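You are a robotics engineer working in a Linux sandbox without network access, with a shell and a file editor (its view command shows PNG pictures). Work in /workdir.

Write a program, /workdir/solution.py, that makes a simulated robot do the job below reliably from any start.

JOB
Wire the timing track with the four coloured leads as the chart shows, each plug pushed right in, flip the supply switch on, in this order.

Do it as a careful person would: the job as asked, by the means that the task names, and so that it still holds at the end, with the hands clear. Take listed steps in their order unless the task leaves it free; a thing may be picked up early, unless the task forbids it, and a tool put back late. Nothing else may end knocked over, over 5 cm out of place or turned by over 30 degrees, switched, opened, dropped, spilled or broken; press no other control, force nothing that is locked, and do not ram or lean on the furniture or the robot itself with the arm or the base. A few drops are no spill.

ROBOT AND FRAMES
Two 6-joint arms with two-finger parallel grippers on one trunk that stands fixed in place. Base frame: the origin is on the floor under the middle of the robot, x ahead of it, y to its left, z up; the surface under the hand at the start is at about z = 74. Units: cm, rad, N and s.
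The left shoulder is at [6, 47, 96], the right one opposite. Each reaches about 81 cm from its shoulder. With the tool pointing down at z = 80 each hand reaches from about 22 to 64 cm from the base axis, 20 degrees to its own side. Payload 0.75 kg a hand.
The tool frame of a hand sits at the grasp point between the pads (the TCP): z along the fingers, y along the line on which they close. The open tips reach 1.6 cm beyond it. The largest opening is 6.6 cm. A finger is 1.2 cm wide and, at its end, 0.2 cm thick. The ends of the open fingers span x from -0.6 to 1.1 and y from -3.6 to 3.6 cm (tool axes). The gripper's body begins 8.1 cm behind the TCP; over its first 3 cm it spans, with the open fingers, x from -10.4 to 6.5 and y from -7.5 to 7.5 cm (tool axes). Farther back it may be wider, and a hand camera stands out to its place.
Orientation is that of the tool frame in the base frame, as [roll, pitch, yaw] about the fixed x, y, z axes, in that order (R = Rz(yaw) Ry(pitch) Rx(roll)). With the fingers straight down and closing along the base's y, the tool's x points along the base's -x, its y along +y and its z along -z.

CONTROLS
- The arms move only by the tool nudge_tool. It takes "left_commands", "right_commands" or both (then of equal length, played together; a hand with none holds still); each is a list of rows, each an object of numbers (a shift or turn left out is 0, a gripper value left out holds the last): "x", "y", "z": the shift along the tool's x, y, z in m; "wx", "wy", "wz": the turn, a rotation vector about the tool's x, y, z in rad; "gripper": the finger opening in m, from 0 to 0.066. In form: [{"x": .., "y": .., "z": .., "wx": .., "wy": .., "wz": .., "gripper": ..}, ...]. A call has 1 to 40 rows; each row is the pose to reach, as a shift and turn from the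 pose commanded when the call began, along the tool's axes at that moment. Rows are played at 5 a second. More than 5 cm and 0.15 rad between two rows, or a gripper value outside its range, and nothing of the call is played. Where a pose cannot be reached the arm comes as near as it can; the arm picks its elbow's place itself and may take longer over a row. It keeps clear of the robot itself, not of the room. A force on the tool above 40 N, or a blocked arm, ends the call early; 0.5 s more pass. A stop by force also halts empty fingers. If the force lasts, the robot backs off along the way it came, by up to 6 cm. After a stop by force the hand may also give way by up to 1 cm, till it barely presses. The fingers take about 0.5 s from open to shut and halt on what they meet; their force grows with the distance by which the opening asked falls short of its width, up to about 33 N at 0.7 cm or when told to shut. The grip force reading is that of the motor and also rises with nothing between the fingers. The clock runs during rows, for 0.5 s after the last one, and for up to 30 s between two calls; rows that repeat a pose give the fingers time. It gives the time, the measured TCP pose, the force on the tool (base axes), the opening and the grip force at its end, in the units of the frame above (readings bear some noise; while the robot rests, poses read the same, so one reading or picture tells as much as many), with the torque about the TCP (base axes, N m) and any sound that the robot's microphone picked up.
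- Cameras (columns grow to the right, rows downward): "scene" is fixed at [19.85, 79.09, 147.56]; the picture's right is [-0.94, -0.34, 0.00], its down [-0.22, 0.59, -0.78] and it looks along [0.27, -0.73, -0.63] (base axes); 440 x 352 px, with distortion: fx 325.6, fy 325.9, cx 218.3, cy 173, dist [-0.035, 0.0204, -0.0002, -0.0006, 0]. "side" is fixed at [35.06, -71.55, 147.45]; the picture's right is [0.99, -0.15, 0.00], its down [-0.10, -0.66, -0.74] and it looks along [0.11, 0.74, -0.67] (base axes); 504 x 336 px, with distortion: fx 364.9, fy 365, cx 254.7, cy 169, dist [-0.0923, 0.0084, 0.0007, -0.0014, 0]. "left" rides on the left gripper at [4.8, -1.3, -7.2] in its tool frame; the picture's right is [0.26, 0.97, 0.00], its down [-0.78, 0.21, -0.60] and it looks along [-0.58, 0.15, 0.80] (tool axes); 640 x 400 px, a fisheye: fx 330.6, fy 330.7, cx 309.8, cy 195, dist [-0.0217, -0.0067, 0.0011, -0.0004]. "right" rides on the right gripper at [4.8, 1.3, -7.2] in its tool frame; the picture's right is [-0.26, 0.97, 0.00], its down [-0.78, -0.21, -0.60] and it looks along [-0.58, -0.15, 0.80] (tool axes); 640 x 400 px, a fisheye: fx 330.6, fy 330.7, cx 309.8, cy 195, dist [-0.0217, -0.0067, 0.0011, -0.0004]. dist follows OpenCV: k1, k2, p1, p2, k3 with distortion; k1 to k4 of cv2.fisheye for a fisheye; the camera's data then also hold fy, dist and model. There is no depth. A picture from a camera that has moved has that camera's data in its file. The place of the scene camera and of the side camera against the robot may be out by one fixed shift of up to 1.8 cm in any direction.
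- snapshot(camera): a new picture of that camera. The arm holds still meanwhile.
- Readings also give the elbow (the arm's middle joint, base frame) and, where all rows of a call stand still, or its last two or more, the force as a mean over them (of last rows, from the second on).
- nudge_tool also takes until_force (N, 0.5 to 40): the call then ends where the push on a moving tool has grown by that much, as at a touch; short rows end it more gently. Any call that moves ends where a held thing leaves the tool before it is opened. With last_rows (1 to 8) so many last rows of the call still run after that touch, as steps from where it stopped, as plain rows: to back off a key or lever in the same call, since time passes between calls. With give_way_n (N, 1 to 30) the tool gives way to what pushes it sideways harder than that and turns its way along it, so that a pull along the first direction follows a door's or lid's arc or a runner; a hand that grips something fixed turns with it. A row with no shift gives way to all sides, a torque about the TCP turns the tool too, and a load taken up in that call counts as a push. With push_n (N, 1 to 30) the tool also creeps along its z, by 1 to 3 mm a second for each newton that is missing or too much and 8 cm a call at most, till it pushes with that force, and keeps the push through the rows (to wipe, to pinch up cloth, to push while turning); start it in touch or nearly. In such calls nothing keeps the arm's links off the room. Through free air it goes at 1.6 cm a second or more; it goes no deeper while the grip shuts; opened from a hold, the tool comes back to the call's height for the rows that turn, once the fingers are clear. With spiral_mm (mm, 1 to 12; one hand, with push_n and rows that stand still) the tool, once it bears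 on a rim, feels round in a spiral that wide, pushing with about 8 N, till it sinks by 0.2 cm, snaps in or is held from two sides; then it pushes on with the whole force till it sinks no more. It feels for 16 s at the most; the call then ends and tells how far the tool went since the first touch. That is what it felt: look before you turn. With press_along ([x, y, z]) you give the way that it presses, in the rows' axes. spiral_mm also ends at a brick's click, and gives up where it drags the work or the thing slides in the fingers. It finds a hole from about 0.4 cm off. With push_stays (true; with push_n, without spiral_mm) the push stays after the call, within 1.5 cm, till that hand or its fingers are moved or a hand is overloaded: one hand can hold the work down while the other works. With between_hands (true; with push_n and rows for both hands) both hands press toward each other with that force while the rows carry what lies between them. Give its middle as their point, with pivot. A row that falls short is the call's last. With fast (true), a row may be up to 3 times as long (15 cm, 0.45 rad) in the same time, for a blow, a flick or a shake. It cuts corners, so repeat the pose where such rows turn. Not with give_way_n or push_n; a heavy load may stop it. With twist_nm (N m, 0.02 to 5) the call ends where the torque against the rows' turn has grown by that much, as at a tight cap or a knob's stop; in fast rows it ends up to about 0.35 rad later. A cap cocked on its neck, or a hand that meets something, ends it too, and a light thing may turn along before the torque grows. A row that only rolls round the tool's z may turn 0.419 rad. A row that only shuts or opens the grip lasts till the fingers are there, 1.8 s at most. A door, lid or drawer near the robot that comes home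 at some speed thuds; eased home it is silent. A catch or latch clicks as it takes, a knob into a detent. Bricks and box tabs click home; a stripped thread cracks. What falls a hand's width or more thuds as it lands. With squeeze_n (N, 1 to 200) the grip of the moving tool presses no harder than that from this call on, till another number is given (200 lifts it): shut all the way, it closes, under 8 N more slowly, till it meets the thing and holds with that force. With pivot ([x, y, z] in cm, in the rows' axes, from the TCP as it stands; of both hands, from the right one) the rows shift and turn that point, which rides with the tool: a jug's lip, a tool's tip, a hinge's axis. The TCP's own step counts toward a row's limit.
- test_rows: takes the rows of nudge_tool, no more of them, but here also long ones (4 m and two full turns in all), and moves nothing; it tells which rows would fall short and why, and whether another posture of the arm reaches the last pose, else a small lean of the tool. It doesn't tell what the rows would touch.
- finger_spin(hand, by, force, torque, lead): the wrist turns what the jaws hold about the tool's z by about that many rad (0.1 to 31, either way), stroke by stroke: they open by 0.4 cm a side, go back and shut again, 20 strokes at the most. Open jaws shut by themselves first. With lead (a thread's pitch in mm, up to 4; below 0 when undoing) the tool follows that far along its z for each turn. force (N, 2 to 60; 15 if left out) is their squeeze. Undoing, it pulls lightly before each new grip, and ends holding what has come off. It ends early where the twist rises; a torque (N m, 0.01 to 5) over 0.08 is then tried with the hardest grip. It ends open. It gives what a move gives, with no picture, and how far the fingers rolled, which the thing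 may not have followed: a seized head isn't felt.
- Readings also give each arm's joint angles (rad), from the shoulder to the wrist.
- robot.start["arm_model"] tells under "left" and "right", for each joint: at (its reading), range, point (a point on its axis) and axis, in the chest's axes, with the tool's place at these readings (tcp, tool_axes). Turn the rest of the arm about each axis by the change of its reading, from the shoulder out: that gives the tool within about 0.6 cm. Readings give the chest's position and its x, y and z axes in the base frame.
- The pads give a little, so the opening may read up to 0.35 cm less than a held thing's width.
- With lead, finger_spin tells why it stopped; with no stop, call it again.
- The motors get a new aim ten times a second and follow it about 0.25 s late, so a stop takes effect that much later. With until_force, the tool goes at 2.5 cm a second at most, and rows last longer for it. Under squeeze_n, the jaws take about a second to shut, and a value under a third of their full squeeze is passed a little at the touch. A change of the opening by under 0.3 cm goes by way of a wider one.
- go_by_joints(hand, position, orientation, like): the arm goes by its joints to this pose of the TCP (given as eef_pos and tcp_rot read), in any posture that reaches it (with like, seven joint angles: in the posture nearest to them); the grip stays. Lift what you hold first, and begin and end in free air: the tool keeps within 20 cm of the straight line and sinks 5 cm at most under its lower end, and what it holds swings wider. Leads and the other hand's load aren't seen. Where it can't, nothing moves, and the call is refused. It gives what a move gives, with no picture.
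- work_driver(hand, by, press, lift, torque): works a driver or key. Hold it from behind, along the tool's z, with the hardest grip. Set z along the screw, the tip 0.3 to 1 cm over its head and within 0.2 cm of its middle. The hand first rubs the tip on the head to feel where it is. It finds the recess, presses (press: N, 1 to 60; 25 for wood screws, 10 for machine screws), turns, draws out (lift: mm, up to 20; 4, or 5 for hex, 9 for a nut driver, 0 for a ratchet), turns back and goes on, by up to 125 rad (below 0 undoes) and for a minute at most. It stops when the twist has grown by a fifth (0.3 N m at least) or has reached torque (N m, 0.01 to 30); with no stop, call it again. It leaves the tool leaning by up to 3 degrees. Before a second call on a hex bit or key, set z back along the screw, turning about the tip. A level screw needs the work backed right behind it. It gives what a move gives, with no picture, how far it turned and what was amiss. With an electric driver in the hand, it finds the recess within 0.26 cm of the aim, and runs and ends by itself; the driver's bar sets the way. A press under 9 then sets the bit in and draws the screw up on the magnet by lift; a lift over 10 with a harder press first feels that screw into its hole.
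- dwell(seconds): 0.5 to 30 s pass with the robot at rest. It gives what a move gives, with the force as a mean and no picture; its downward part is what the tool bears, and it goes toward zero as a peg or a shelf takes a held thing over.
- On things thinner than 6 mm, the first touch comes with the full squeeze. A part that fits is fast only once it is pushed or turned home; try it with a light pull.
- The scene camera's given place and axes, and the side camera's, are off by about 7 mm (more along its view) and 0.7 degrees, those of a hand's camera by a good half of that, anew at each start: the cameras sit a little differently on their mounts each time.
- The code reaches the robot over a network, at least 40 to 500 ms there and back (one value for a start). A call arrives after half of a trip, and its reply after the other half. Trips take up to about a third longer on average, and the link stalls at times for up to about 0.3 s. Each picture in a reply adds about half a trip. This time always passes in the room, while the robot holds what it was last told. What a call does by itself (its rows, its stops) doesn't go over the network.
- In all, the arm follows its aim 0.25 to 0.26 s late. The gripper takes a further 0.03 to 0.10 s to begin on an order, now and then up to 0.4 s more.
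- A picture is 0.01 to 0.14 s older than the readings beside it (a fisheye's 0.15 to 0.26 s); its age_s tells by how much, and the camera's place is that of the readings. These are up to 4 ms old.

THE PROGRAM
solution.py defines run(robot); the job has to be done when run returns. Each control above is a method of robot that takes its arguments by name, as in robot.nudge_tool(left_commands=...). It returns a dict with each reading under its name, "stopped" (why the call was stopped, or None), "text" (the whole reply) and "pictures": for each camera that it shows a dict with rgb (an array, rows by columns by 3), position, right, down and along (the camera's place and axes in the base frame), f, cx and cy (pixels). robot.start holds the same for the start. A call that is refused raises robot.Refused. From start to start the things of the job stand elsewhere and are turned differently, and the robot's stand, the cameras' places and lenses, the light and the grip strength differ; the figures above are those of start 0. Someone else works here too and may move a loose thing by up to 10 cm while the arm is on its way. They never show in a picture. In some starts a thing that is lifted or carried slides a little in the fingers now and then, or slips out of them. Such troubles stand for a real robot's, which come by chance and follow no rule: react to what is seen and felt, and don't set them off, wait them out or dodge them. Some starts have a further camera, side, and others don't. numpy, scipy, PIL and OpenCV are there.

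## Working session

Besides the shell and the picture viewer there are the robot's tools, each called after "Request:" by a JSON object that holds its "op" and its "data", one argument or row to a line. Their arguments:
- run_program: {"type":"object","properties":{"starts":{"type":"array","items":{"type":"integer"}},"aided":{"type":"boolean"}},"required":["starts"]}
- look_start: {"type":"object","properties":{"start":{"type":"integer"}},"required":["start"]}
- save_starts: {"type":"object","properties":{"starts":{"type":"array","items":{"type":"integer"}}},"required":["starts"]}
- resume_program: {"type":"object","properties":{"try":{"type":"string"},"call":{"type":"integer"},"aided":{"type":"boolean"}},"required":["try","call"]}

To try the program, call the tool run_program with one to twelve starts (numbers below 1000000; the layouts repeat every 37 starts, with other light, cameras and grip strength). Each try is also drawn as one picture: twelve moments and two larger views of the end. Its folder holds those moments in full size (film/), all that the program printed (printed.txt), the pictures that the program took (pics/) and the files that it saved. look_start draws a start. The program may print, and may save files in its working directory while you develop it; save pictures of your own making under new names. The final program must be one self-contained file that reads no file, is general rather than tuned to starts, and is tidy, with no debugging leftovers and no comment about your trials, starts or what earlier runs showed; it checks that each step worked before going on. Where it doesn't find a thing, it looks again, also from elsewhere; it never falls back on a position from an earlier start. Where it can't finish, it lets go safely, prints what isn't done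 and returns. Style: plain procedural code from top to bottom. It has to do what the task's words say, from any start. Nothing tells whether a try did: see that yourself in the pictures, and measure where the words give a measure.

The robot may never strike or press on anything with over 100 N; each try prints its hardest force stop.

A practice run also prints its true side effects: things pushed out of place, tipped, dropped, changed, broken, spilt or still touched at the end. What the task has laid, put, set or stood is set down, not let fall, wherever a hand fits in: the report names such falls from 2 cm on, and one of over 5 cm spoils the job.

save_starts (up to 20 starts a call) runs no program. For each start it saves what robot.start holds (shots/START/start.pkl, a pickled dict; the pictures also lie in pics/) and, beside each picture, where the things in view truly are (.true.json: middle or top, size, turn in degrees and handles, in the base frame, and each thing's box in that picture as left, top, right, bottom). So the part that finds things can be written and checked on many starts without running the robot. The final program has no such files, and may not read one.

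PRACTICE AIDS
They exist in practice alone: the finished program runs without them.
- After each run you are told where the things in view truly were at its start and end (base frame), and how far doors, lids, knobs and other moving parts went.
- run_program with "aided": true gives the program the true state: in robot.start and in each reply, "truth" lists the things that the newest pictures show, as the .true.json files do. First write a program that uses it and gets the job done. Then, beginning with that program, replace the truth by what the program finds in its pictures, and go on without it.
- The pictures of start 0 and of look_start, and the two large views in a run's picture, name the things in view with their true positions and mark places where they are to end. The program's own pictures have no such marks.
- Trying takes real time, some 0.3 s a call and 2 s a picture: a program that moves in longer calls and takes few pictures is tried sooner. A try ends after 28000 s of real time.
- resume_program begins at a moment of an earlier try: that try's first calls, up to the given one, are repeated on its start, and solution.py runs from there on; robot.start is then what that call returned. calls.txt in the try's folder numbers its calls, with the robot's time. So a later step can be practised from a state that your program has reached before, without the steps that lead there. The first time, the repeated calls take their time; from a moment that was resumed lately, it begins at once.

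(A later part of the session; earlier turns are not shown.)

Request:
{"op": "run_program", "data": {
  "starts": [789,790,791,792,793,794,795,796,797,798,799,800]
}}

```text
start 789: the program ran to its end; ended at 707 s after 402 calls; force stops 0; side effects: none; picture: runs/047_start789/film.png
truly, at the start (base frame, cm): yellow lead middle [32.7, -5.0, 74.7]; yellow plug middle [32.2, 20.1, 74.6], turned -172.0 degrees; yellow plug middle [30.5, -30.0, 74.6], turned -8.0 degrees; black lead middle [30.2, 4.1, 74.2]; black plug middle [33.6, 28.7, 74.6], turned -7.0 degrees; black plug middle [26.6, -20.4, 74.6], turned -8.0 degrees; red lead middle [45.5, -3.8, 74.2]; red plug middle [41.3, 21.0, 74.6], turned 9.0 degrees; red plug middle [49.0, -28.8, 74.6], turned 3.0 degrees; green lead middle [50.8, -1.0, 74.3]; green plug middle [54.1, 23.5, 74.6], turned -2.0 degrees; green plug middle [42.3, -24.1, 74.6], turned -16.0 degrees; supply switch middle [59.1, -13.0, 81.5], turned to -12.0 degrees (shut -12.0, open 12.0)
truly, at the end (base frame, cm): yellow lead middle [41.9, 16.5, 76.1]; yellow plug middle [55.2, 26.5, 78.0], turned 90.0 degrees; yellow plug middle [53.7, 5.6, 78.0], turned -91.0 degrees; black lead middle [40.6, -6.6, 75.9]; black plug middle [53.5, 0.7, 78.1], turned 102.0 degrees; black plug middle [53.5, -13.0, 78.0], turned 88.0 degrees; red lead middle [46.1, -8.9, 75.8]; red plug middle [53.7, 10.4, 78.0], turned -90.0 degrees; red plug middle [55.2, -27.5, 78.0], turned 90.0 degrees; green lead middle [42.2, 27.1, 75.7]; green plug middle [55.2, 38.0, 78.0], turned -87.0 degrees; green plug middle [53.7, 15.2, 78.0], turned 90.0 degrees; supply switch middle [58.9, -13.0, 81.5], turned to 12.0 degrees (shut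 -12.0, open 12.0); playmat middle [58.5, -43.3, 76.0], its own corners [[51.8, -34.4, 74.5], [50.1, -51.7, 74.5], [62.9, -49.3, 74.5], [63.8, -34.4, 74.5]], 27% lying open; mat tray middle [58.5, -43.5, 75.7], turned -90.0 degrees
truly, parts that move: supply switch turns from -12 (shut) to 12 (open) degrees: -12 at the start, -12 to 12 on the way, 12 at the end

start 790: the program ran to its end; ended at 527 s after 356 calls; force stops 0; side effects: none; picture: runs/047_start790/film.png
truly, at the start (base frame, cm): yellow lead middle [27.9, 8.7, 74.2]; yellow plug middle [28.7, 33.9, 74.6], turned -2.0 degrees; yellow plug middle [27.1, -16.6, 74.6], turned -2.0 degrees; black lead middle [34.9, 12.7, 74.2]; black plug middle [38.9, 37.4, 74.6], turned -9.0 degrees; black plug middle [30.9, -12.0, 74.6], turned -9.0 degrees; red lead middle [36.5, -8.5, 74.2]; red plug middle [38.9, 16.7, 74.6], turned -6.0 degrees; red plug middle [34.1, -33.6, 74.6], turned -6.0 degrees; green lead middle [48.1, 12.5, 74.2]; green plug middle [45.2, 37.5, 74.6], turned 6.0 degrees; green plug middle [50.9, -12.6, 74.6], turned 6.0 degrees; supply switch middle [59.1, -13.0, 81.5], turned to -12.0 degrees (shut -12.0, open 12.0)
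truly, at the end (base frame, cm): yellow lead middle [41.9, 16.8, 75.8]; yellow plug middle [55.2, 26.5, 78.0], turned -90.0 degrees; yellow plug middle [53.7, 5.6, 78.0], turned 89.0 degrees; black lead middle [40.6, -6.0, 76.0]; black plug middle [53.5, 0.9, 78.0], turned -94.0 degrees; black plug middle [53.5, -13.0, 78.0], turned 87.0 degrees; red lead middle [46.2, -8.9, 75.7]; red plug middle [53.7, 10.4, 78.0], turned -90.0 degrees; red plug middle [55.2, -27.5, 78.0], turned 90.0 degrees; green lead middle [42.2, 26.2, 75.7]; green plug middle [55.2, 38.0, 78.0], turned -90.0 degrees; green plug middle [53.7, 15.2, 78.0], turned 91.0 degrees; supply switch middle [58.9, -13.0, 81.5], turned to 12.0 degrees (shut -12.0, open 12.0); playmat middle [58.5, -43.3, 76.0], its own corners [[51.8, -34.4, 74.5], [50.1, -51.7, 74.5], [62.9, -49.3, 74.5], [63.8, -34.4, 74.5]], 27% lying open; mat tray middle [58.5, -43.5, 75.7], turned -90.0 degrees
truly, parts that move: supply switch turns from -12 (shut) to 12 (open) degrees: -12 at the start, -12 to 12 on the way, 12 at the end

start 791: the program ran to its end; ended at 635 s after 396 calls; force stops 0; side effects: none; picture: runs/047_start791/film.png
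truly, at the start (base frame, cm): yellow lead middle [29.3, 1.5, 74.2]; yellow plug middle [28.7, 26.7, 74.6], turned 2.0 degrees; yellow plug middle [30.0, -23.8, 74.6], turned 2.0 degrees; black lead middle [35.0, 13.6, 74.2]; black plug middle [34.2, 38.6, 74.6], turned 2.0 degrees; black plug middle [35.8, -11.4, 74.6], turned 2.0 degrees; red lead middle [44.7, 3.7, 74.2]; red plug middle [50.1, 28.3, 74.6], turned -12.0 degrees; red plug middle [39.3, -21.0, 74.6], turned -12.0 degrees; green lead middle [46.2, 13.8, 74.3]; green plug middle [41.4, 38.5, 74.6], turned 11.0 degrees; green plug middle [51.2, -11.0, 74.6], turned 11.0 degrees; supply switch middle [59.1, -8.0, 81.5], turned to -12.0 degrees (shut -12.0, open 12.0)
truly, at the end (base frame, cm): yellow lead middle [41.9, 21.9, 75.8]; yellow plug middle [55.2, 31.5, 78.0], turned -90.0 degrees; yellow plug middle [53.7, 10.6, 78.0], turned 88.0 degrees; black lead middle [40.7, -1.0, 76.0]; black plug middle [53.5, 5.9, 78.0], turned -94.0 degrees; black plug middle [53.5, -8.0, 78.0], turned 87.0 degrees; red lead middle [46.1, -3.8, 75.7]; red plug middle [53.7, 15.4, 78.0], turned -91.0 degrees; red plug middle [55.2, -22.5, 78.0], turned 89.0 degrees; green lead middle [42.1, 32.0, 75.8]; green plug middle [55.1, 43.0, 78.0], turned -90.0 degrees; green plug middle [53.7, 20.2, 78.0], turned 89.0 degrees; supply switch middle [58.9, -8.0, 81.5], turned to 12.0 degrees (shut -12.0, open 12.0); playmat middle [58.5, -38.3, 76.0], its own corners [[51.8, -29.4, 74.5], [50.1, -46.7, 74.5], [62.9, -44.3, 74.5], [63.8, -29.4, 74.5]], 27% lying open; mat tray middle [58.5, -38.5, 75.7], turned -90.0 degrees
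truly, parts that move: supply switch turns from -12 (shut) to 12 (open) degrees: -12 at the start, -12 to 12 on the way, 12 at the end

start 792: the program ran to its end; ended at 637 s after 393 calls; force stops 0; side effects: none; picture: runs/047_start792/film.png
truly, at the start (base frame, cm): yellow lead middle [23.3, 7.2, 74.2]; yellow plug middle [24.0, 32.4, 74.6], turned -1.0 degrees; yellow plug middle [22.7, -18.1, 74.6], turned -1.0 degrees; black lead middle [32.0, 8.7, 74.2]; black plug middle [34.1, 33.7, 74.6], turned -5.0 degrees; black plug middle [29.9, -16.2, 74.6], turned -5.0 degrees; red lead middle [38.8, -9.1, 74.2]; red plug middle [34.0, 15.5, 74.6], turned 9.0 degrees; red plug middle [42.2, -33.9, 74.6], turned 2.0 degrees; green lead middle [40.8, -4.4, 74.3]; green plug middle [42.6, 20.6, 74.6], turned -7.0 degrees; green plug middle [36.9, -29.0, 74.6], turned -10.0 degrees; supply switch middle [54.1, -18.0, 81.5], turned to -12.0 degrees (shut -12.0, open 12.0)
truly, at the end (base frame, cm): yellow lead middle [36.9, 11.7, 75.9]; yellow plug middle [50.2, 21.5, 78.0], turned -90.0 degrees; yellow plug middle [48.7, 0.6, 78.0], turned -89.0 degrees; black lead middle [35.6, -11.3, 76.1]; black plug middle [48.5, -4.1, 78.1], turned -93.0 degrees; black plug middle [48.5, -18.0, 78.0], turned 88.0 degrees; red lead middle [41.2, -14.0, 75.7]; red plug middle [48.7, 5.4, 78.0], turned 97.0 degrees; red plug middle [50.2, -32.5, 78.0], turned 90.0 degrees; green lead middle [37.4, 20.3, 75.7]; green plug middle [50.2, 33.0, 78.0], turned -89.0 degrees; green plug middle [48.6, 10.2, 78.0], turned 90.0 degrees; supply switch middle [53.9, -18.0, 81.5], turned to 12.0 degrees (shut -12.0, open 12.0); playmat middle [53.5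, -48.3, 76.0], its own corners [[46.8, -39.4, 74.5], [45.1, -56.7, 74.5], [57.9, -54.3, 74.5], [58.8, -39.4, 74.5]], 27% lying open; mat tray middle [53.5, -48.5, 75.7], turned -90.0 degrees
truly, parts that move: supply switch turns from -12 (shut) to 12 (open) degrees: -12 at the start, -12 to 12 on the way, 12 at the end

start 793: the program ran to its end; ended at 625 s after 407 calls; force stops 0; side effects: none; picture: runs/047_start793/film.png
truly, at the start (base frame, cm): yellow lead middle [25.1, 6.4, 74.2]; yellow plug middle [24.2, 31.6, 74.6], turned 2.0 degrees; yellow plug middle [26.1, -18.8, 74.6], turned 2.0 degrees; black lead middle [31.1, 15.1, 74.2]; black plug middle [35.4, 39.7, 74.6], turned -10.0 degrees; black plug middle [26.9, -9.6, 74.6], turned -10.0 degrees; red lead middle [38.1, -3.0, 74.2]; red plug middle [36.3, 22.2, 74.6], turned 4.0 degrees; red plug middle [39.9, -28.1, 74.6], turned 4.0 degrees; green lead middle [44.8, 14.2, 74.2]; green plug middle [47.5, 39.3, 74.6], turned -6.0 degrees; green plug middle [42.1, -10.9, 74.6], turned -6.0 degrees; supply switch middle [54.1, -13.0, 81.5], turned to -12.0 degrees (shut -12.0, open 12.0)
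truly, at the end (base frame, cm): yellow lead middle [36.9, 16.9, 75.8]; yellow plug middle [50.2, 26.5, 78.0], turned -90.0 degrees; yellow plug middle [48.7, 5.6, 78.0], turned 92.0 degrees; black lead middle [35.9, -7.0, 75.7]; black plug middle [48.5, 0.8, 78.0], turned -90.0 degrees; black plug middle [48.5, -13.0, 78.0], turned 89.0 degrees; red lead middle [41.2, -8.9, 75.7]; red plug middle [48.7, 10.4, 78.0], turned -91.0 degrees; red plug middle [50.2, -27.5, 78.0], turned 90.0 degrees; green lead middle [37.2, 26.1, 75.7]; green plug middle [50.2, 38.0, 78.0], turned -89.0 degrees; green plug middle [48.7, 15.2, 78.0], turned 90.0 degrees; supply switch middle [53.9, -13.0, 81.5], turned to 12.0 degrees (shut -12.0, open 12.0); playmat middle [53.5, -43.3, 76.0], its own corners [[46.8, -34.4, 74.5], [45.1, -51.7, 74.5], [57.9, -49.3, 74.5], [58.8, -34.4, 74.5]], 27% lying open; mat tray middle [53.5, -43.5, 75.7], turned -90.0 degrees
truly, parts that move: supply switch turns from -12 (shut) to 12 (open) degrees: -12 at the start, -12 to 12 on the way, 12 at the end

start 794: the program ran to its end; ended at 596 s after 395 calls; force stops 0; side effects: none; picture: runs/047_start794/film.png
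truly, at the start (base frame, cm): yellow lead middle [29.7, -3.7, 74.2]; yellow plug middle [26.1, 21.3, 74.6], turned 8.0 degrees; yellow plug middle [33.4, -28.7, 74.6], turned 8.0 degrees; black lead middle [34.8, 6.5, 74.2]; black plug middle [34.3, 31.5, 74.6], turned 1.0 degrees; black plug middle [35.4, -18.5, 74.6], turned 1.0 degrees; red lead middle [50.3, 13.6, 74.3]; red plug middle [54.7, 38.3, 74.6], turned -11.0 degrees; red plug middle [46.1, -10.9, 74.6], turned 0.0 degrees; green lead middle [47.4, 8.6, 74.2]; green plug middle [42.6, 33.3, 74.6], turned 11.0 degrees; green plug middle [52.4, -16.2, 74.6], turned 10.0 degrees; supply switch middle [59.1, -13.0, 81.5], turned to -12.0 degrees (shut -12.0, open 12.0)
truly, at the end (base frame, cm): yellow lead middle [41.9, 16.6, 75.9]; yellow plug middle [55.2, 26.5, 78.0], turned -91.0 degrees; yellow plug middle [53.7, 5.6, 78.0], turned 89.0 degrees; black lead middle [40.7, -5.9, 75.9]; black plug middle [53.5, 0.9, 78.0], turned -93.0 degrees; black plug middle [53.5, -13.0, 78.0], turned 91.0 degrees; red lead middle [46.1, -8.9, 75.7]; red plug middle [53.7, 10.4, 78.0], turned -88.0 degrees; red plug middle [55.2, -27.5, 78.0], turned 90.0 degrees; green lead middle [42.1, 26.8, 75.7]; green plug middle [55.2, 38.0, 78.0], turned -89.0 degrees; green plug middle [53.7, 15.2, 78.0], turned 90.0 degrees; supply switch middle [58.9, -13.0, 81.5], turned to 12.0 degrees (shut -12.0, open 12.0); playmat middle [58.5, -43.3, 76.0], its own corners [[51.8, -34.4, 74.5], [50.1, -51.7, 74.5], [62.9, -49.3, 74.5], [63.8, -34.4, 74.5]], 27% lying open; mat tray middle [58.5, -43.5, 75.7], turned -90.0 degrees
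truly, parts that move: supply switch turns from -12 (shut) to 12 (open) degrees: -12 at the start, -12 to 12 on the way, 12 at the end

start 795: the program ran to its end; ended at 653 s after 421 calls; force stops 0; side effects: none; picture: runs/047_start795/film.png
truly, at the start (base frame, cm): yellow lead middle [25.9, -7.6, 74.2]; yellow plug middle [25.0, 17.7, 74.6], turned 2.0 degrees; yellow plug middle [26.8, -32.8, 74.6], turned 2.0 degrees; black lead middle [34.9, 12.7, 74.2]; black plug middle [33.5, 37.7, 74.6], turned 3.0 degrees; black plug middle [36.3, -12.2, 74.6], turned 3.0 degrees; red lead middle [41.7, -2.3, 74.2]; red plug middle [42.7, 22.9, 74.6], turned -4.0 degrees; red plug middle [40.9, -27.4, 74.6], turned -2.0 degrees; green lead middle [46.6, 12.2, 74.2]; green plug middle [46.2, 37.3, 74.6], turned -5.0 degrees; green plug middle [45.9, -12.8, 74.6], turned -9.0 degrees; supply switch middle [54.1, -13.0, 81.5], turned to -12.0 degrees (shut -12.0, open 12.0); playmat middle [53.5, -43.3, 76.0], its own corners [[46.8, -34.4, 74.5], [45.1, -51.7, 74.5], [57.9, -49.3, 74.5], [58.8, -34.4, 74.5]], 27% lying open
truly, at the end (base frame, cm): yellow lead middle [36.9, 17.0, 75.8]; yellow plug middle [50.1, 26.5, 78.0], turned -90.0 degrees; yellow plug middle [48.7, 5.6, 78.0], turned 88.0 degrees; black lead middle [35.7, -5.4, 75.9]; black plug middle [48.5, 0.9, 78.0], turned -93.0 degrees; black plug middle [48.5, -13.0, 78.0], turned 91.0 degrees; red lead middle [41.2, -8.8, 75.7]; red plug middle [48.7, 10.4, 78.0], turned -90.0 degrees; red plug middle [50.2, -27.5, 78.0], turned 90.0 degrees; green lead middle [37.2, 27.0, 75.7]; green plug middle [50.2, 38.0, 78.0], turned -90.0 degrees; green plug middle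 [48.7, 15.2, 78.0], turned 90.0 degrees; supply switch middle [53.9, -13.0, 81.5], turned to 12.0 degrees (shut -12.0, open 12.0); playmat middle [53.5, -43.3, 76.0], its own corners [[46.8, -34.4, 74.5], [45.1, -51.7, 74.5], [57.9, -49.3, 74.5], [58.8, -34.4, 74.5]], 27% lying open; mat tray middle [53.5, -43.5, 75.7], turned -90.0 degrees
truly, parts that move: supply switch turns from -12 (shut) to 12 (open) degrees: -12 at the start, -12 to 12 on the way, 12 at the end

start 796: the program ran to its end; ended at 724 s after 394 calls; force stops 0; side effects: none; picture: runs/047_start796/film.png
truly, at the start (base frame, cm): yellow lead middle [27.7, 1.8, 74.2]; yellow plug middle [26.3, 27.0, 74.6], turned 3.0 degrees; yellow plug middle [29.1, -23.4, 74.6], turned 3.0 degrees; black lead middle [37.8, 16.7, 74.2]; black plug middle [40.0, 41.6, 74.6], turned -5.0 degrees; black plug middle [35.7, -8.2, 74.6], turned -5.0 degrees; red lead middle [48.7, 2.7, 74.2]; red plug middle [55.9, 26.4, 74.6], turned -34.0 degrees; red plug middle [47.8, -22.4, 74.6], turned -1.0 degrees; green lead middle [49.2, 14.1, 74.3]; green plug middle [45.3, 38.5, 74.6], turned -6.0 degrees; green plug middle [52.1, -10.3, 74.6], turned -9.0 degrees; supply switch middle [59.1, -8.0, 81.5], turned to -12.0 degrees (shut -12.0, open 12.0)
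truly, at the end (base frame, cm): yellow lead middle [42.5, 23.9, 75.9]; yellow plug middle [55.2, 31.5, 78.0], turned -90.0 degrees; yellow plug middle [53.7, 10.7, 78.0], turned 89.0 degrees; black lead middle [40.6, -1.2, 75.8]; black plug middle [53.4, 5.8, 78.0], turned -91.0 degrees; black plug middle [53.5, -8.0, 78.0], turned 91.0 degrees; red lead middle [46.3, -3.9, 75.6]; red plug middle [53.7, 15.4, 78.0], turned -89.0 degrees; red plug middle [55.2, -22.5, 78.0], turned 91.0 degrees; green lead middle [42.4, 30.0, 75.9]; green plug middle [55.2, 43.0, 78.0], turned -89.0 degrees; green plug middle [53.7, 20.2, 78.0], turned 90.0 degrees; supply switch middle [58.9, -8.0, 81.5], turned to 12.0 degrees (shut -12.0, open 12.0); playmat middle [58.5, -38.3, 76.0], its own corners [[51.8, -29.4, 74.5], [50.1, -46.7, 74.5], [62.9, -44.3, 74.5], [63.8, -29.4, 74.5]], 27% lying open; mat tray middle [58.5, -38.5, 75.7], turned -90.0 degrees
truly, parts that move: supply switch turns from -12 (shut) to 12 (open) degrees: -12 at the start, -12 to 12 on the way, 12 at the end

start 797: the program ran to its end; ended at 663 s after 387 calls; force stops 0; side effects: none; picture: runs/047_start797/film.png
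truly, at the start (base frame, cm): yellow lead middle [27.2, -1.1, 74.2]; yellow plug middle [23.9, 24.0, 74.6], turned 7.0 degrees; yellow plug middle [30.4, -26.1, 74.6], turned 7.0 degrees; black lead middle [41.1, -1.5, 74.3]; black plug middle [43.5, 23.4, 74.7], turned -10.0 degrees; black plug middle [38.2, -26.4, 74.6], turned -7.0 degrees; red lead middle [44.9, 9.6, 74.2]; red plug middle [43.5, 34.6, 74.6], turned 2.0 degrees; red plug middle [45.3, -15.4, 74.6], turned -2.0 degrees; green lead middle [42.8, 15.3, 74.8]; green plug middle [49.0, 39.4, 74.6], turned -19.0 degrees; green plug middle [39.3, -9.4, 74.6], turned -10.0 degrees; supply switch middle [54.1, -13.0, 81.5], turned to -12.0 degrees (shut -12.0, open 12.0)
truly, at the end (base frame, cm): yellow lead middle [36.9, 16.8, 75.8]; yellow plug middle [50.2, 26.5, 78.0], turned -90.0 degrees; yellow plug middle [48.7, 5.6, 78.0], turned 90.0 degrees; black lead middle [35.9, -7.2, 75.9]; black plug middle [48.5, 0.9, 78.0], turned -92.0 degrees; black plug middle [48.4, -13.0, 78.0], turned 90.0 degrees; red lead middle [41.2, -8.9, 75.7]; red plug middle [48.7, 10.4, 78.0], turned -90.0 degrees; red plug middle [50.2, -27.5, 78.0], turned 90.0 degrees; green lead middle [37.1, 27.1, 75.8]; green plug middle [50.2, 38.0, 78.0], turned -90.0 degrees; green plug middle [48.7, 15.2, 78.0], turned 90.0 degrees; supply switch middle [54.0, -13.0, 81.5], turned to 12.0 degrees (shut -12.0, open 12.0); playmat middle [53.5, -43.3, 76.0], its own corners [[46.8, -34.4, 74.5], [45.2, -51.7, 74.5], [57.9, -49.3, 74.5], [58.9, -34.4, 74.5]], 27% lying open; mat tray middle [53.5, -43.5, 75.7], turned -90.0 degrees
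truly, parts that move: supply switch turns from -12 (shut) to 12 (open) degrees: -12 at the start, -12 to 12 on the way, 12 at the end

start 798: the program ran to its end; ended at 543 s after 350 calls; force stops 0; side effects: none; picture: runs/047_start798/film.png
truly, at the start (base frame, cm): yellow lead middle [33.7, -5.6, 74.3]; yellow plug middle [29.3, 18.7, 74.7], turned 11.0 degrees; yellow plug middle [35.4, -30.5, 74.6], turned 4.0 degrees; black lead middle [30.0, 2.3, 74.2]; black plug middle [33.6, 26.9, 74.6], turned -7.0 degrees; black plug middle [26.8, -22.4, 74.6], turned -8.0 degrees; red lead middle [51.2, 1.9, 74.3]; red plug middle [50.8, 26.8, 74.6], turned 10.0 degrees; red plug middle [50.5, -23.0, 74.6], turned 8.0 degrees; green lead middle [49.8, -0.3, 74.2]; green plug middle [45.5, 24.2, 74.6], turned 9.0 degrees; green plug middle [55.1, -24.8, 74.6], turned 6.0 degrees; supply switch middle [59.1, -13.0, 81.5], turned to -12.0 degrees (shut -12.0, open 12.0)
truly, at the end (base frame, cm): yellow lead middle [41.9, 16.7, 75.9]; yellow plug middle [55.2, 26.5, 78.0], turned -90.0 degrees; yellow plug middle [53.7, 5.6, 78.0], turned 89.0 degrees; black lead middle [40.7, -6.6, 75.8]; black plug middle [53.5, 0.8, 78.0], turned 90.0 degrees; black plug middle [53.5, -13.0, 78.0], turned 92.0 degrees; red lead middle [46.2, -8.9, 75.7]; red plug middle [53.7, 10.4, 78.0], turned -90.0 degrees; red plug middle [55.2, -27.5, 78.0], turned 90.0 degrees; green lead middle [42.1, 26.8, 75.7]; green plug middle [55.2, 38.0, 78.0], turned -90.0 degrees; green plug middle [53.7, 15.2, 78.0], turned 89.0 degrees; supply switch middle [58.9, -13.0, 81.5], turned to 12.0 degrees (shut -12.0, open 12.0); playmat middle [58.5, -43.3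, 76.0], its own corners [[51.8, -34.4, 74.5], [50.1, -51.7, 74.5], [62.9, -49.3, 74.5], [63.8, -34.4, 74.5]], 27% lying open; mat tray middle [58.5, -43.5, 75.7], turned -90.0 degrees
truly, parts that move: supply switch turns from -12 (shut) to 12 (open) degrees: -12 at the start, -12 to 12 on the way, 12 at the end

start 799: the program ran to its end; ended at 883 s after 499 calls; force stops 0; side effects: none; picture: runs/047_start799/film.png
truly, at the start (base frame, cm): yellow lead middle [22.4, -1.9, 74.3]; yellow plug middle [21.9, 23.3, 74.6], turned 1.0 degrees; yellow plug middle [23.2, -27.1, 74.6], turned 2.0 degrees; black lead middle [26.6, -9.7, 74.2]; black plug middle [32.0, 14.8, 74.6], turned -12.0 degrees; black plug middle [21.2, -34.1, 74.6], turned -12.0 degrees; red lead middle [34.5, 3.7, 74.3]; red plug middle [35.9, 28.9, 74.6], turned -3.0 degrees; red plug middle [33.2, -21.5, 74.6], turned -3.0 degrees; green lead middle [35.1, -8.3, 74.2]; green plug middle [39.8, 16.5, 74.6], turned -11.0 degrees; green plug middle [30.4, -33.1, 74.6], turned -11.0 degrees; supply switch middle [54.1, -18.0, 81.5], turned to -12.0 degrees (shut -12.0, open 12.0)
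truly, at the end (base frame, cm): yellow lead middle [37.6, 11.5, 75.8]; yellow plug middle [50.2, 21.5, 78.0], turned -90.0 degrees; yellow plug middle [48.7, 0.5, 78.0], turned 87.0 degrees; black lead middle [40.7, -4.0, 76.2]; black plug middle [48.5, -4.1, 78.0], turned -92.0 degrees; black plug middle [48.5, -18.0, 78.0], turned 90.0 degrees; red lead middle [42.0, -14.1, 75.3]; red plug middle [48.7, 5.4, 78.0], turned 81.0 degrees; red plug middle [50.2, -32.5, 78.0], turned 90.0 degrees; green lead middle [43.6, 15.7, 75.8]; green plug middle [50.2, 33.0, 78.0], turned -88.0 degrees; green plug middle [48.7, 10.2, 78.0], turned 88.0 degrees; supply switch middle [53.9, -18.0, 81.5], turned to 12.0 degrees (shut -12.0, open 12.0); playmat middle [53.5, -48.3, 76.0], its own corners [[46.8, -39.4, 74.5], [45.1, -56.7, 74.5], [57.9, -54.3, 74.5], [58.8, -39.4, 74.5]], 27% lying open; mat tray middle [53.5, -48.5, 75.7], turned -90.0 degrees
truly, parts that move: supply switch turns from -12 (shut) to 12 (open) degrees: -12 at the start, -12 to 12 on the way, 12 at the end

start 800: the program ran to its end; ended at 643 s after 417 calls; force stops 0; side effects: none; picture: runs/047_start800/film.png
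truly, at the start (base frame, cm): yellow lead middle [27.0, -18.1, 74.4]; yellow plug middle [24.7, 6.5, 74.6], turned 7.0 degrees; yellow plug middle [30.5, -42.7, 74.6], turned 9.0 degrees; black lead middle [26.2, -5.5, 74.3]; black plug middle [27.0, 19.3, 74.6], turned 1.0 degrees; black plug middle [26.3, -30.2, 74.6], turned 11.0 degrees; red lead middle [46.3, -2.8, 74.2]; red plug middle [48.5, 22.4, 74.6], turned -5.0 degrees; red plug middle [44.0, -27.9, 74.6], turned -5.0 degrees; green lead middle [40.4, -11.7, 74.2]; green plug middle [37.2, 13.3, 74.6], turned 7.0 degrees; green plug middle [43.6, -36.8, 74.6], turned 7.0 degrees; supply switch middle [54.1, -23.0, 81.5], turned to -12.0 degrees (shut -12.0, open 12.0)
truly, at the end (base frame, cm): yellow lead middle [36.9, 5.7, 75.8]; yellow plug middle [50.2, 16.5, 78.0], turned -89.0 degrees; yellow plug middle [48.7, -4.4, 78.0], turned 90.0 degrees; black lead middle [35.7, -16.6, 76.2]; black plug middle [48.4, -9.1, 78.0], turned 87.0 degrees; black plug middle [48.5, -23.0, 78.0], turned -89.0 degrees; red lead middle [41.0, -19.0, 75.7]; red plug middle [48.7, 0.4, 78.0], turned -90.0 degrees; red plug middle [50.2, -37.5, 78.0], turned 90.0 degrees; green lead middle [38.1, 14.8, 75.7]; green plug middle [50.2, 28.0, 78.0], turned -90.0 degrees; green plug middle [48.7, 5.2, 78.0], turned 89.0 degrees; supply switch middle [53.9, -23.0, 81.5], turned to 12.0 degrees (shut -12.0, open 12.0); playmat middle [53.5, -53.3, 76.0], its own corners [[46.8, -44.4, 74.5], [45.1, -61.7, 74.5], [57.9, -59.3, 74.5], [58.8, -44.4, 74.5]], 27% lying open; mat tray middle [53.5, -53.5, 75.7], turned -90.0 degrees
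truly, parts that move: supply switch turns from -12 (shut) to 12 (open) degrees: -12 at the start, -12 to 12 on the way, 12 at the end
```

```bash
cd /workdir; ls runs/047_start799/film; sed -n '100,104p' runs/047_start799/calls.txt | cut -c1-220; for d in runs/047_*; do echo "${d#runs/047_} $(grep -oi 'snap\b\|pop\|thud\|click\|slip\|left the tool\|stopped' $d/calls.txt | sort | uniq -c | tr -s ' \n' ' ') printed: $(wc -c < $d/printed.txt)"; done
```

```text
00_0s.png
01_36s.png
02_73s.png
03_110s.png
04_162s.png
05_223s.png
06_278s.png
07_384s.png
08_533s.png
09_662s.png
10_776s.png
11_883s.png
100 177.3 s nudge_tool
101 178.3 s go_by_joints
102 180.6 s nudge_tool
103 182.6 s nudge_tool
104 184.2 s nudge_tool
start789  printed: 0
start790  printed: 0
start791  printed: 0
start792  printed: 0
start793  printed: 0
start794  printed: 0
start795  printed: 0
start796  printed: 0
start797  printed: 0
start798  printed: 0
start799  printed: 0
start800  printed: 0
```

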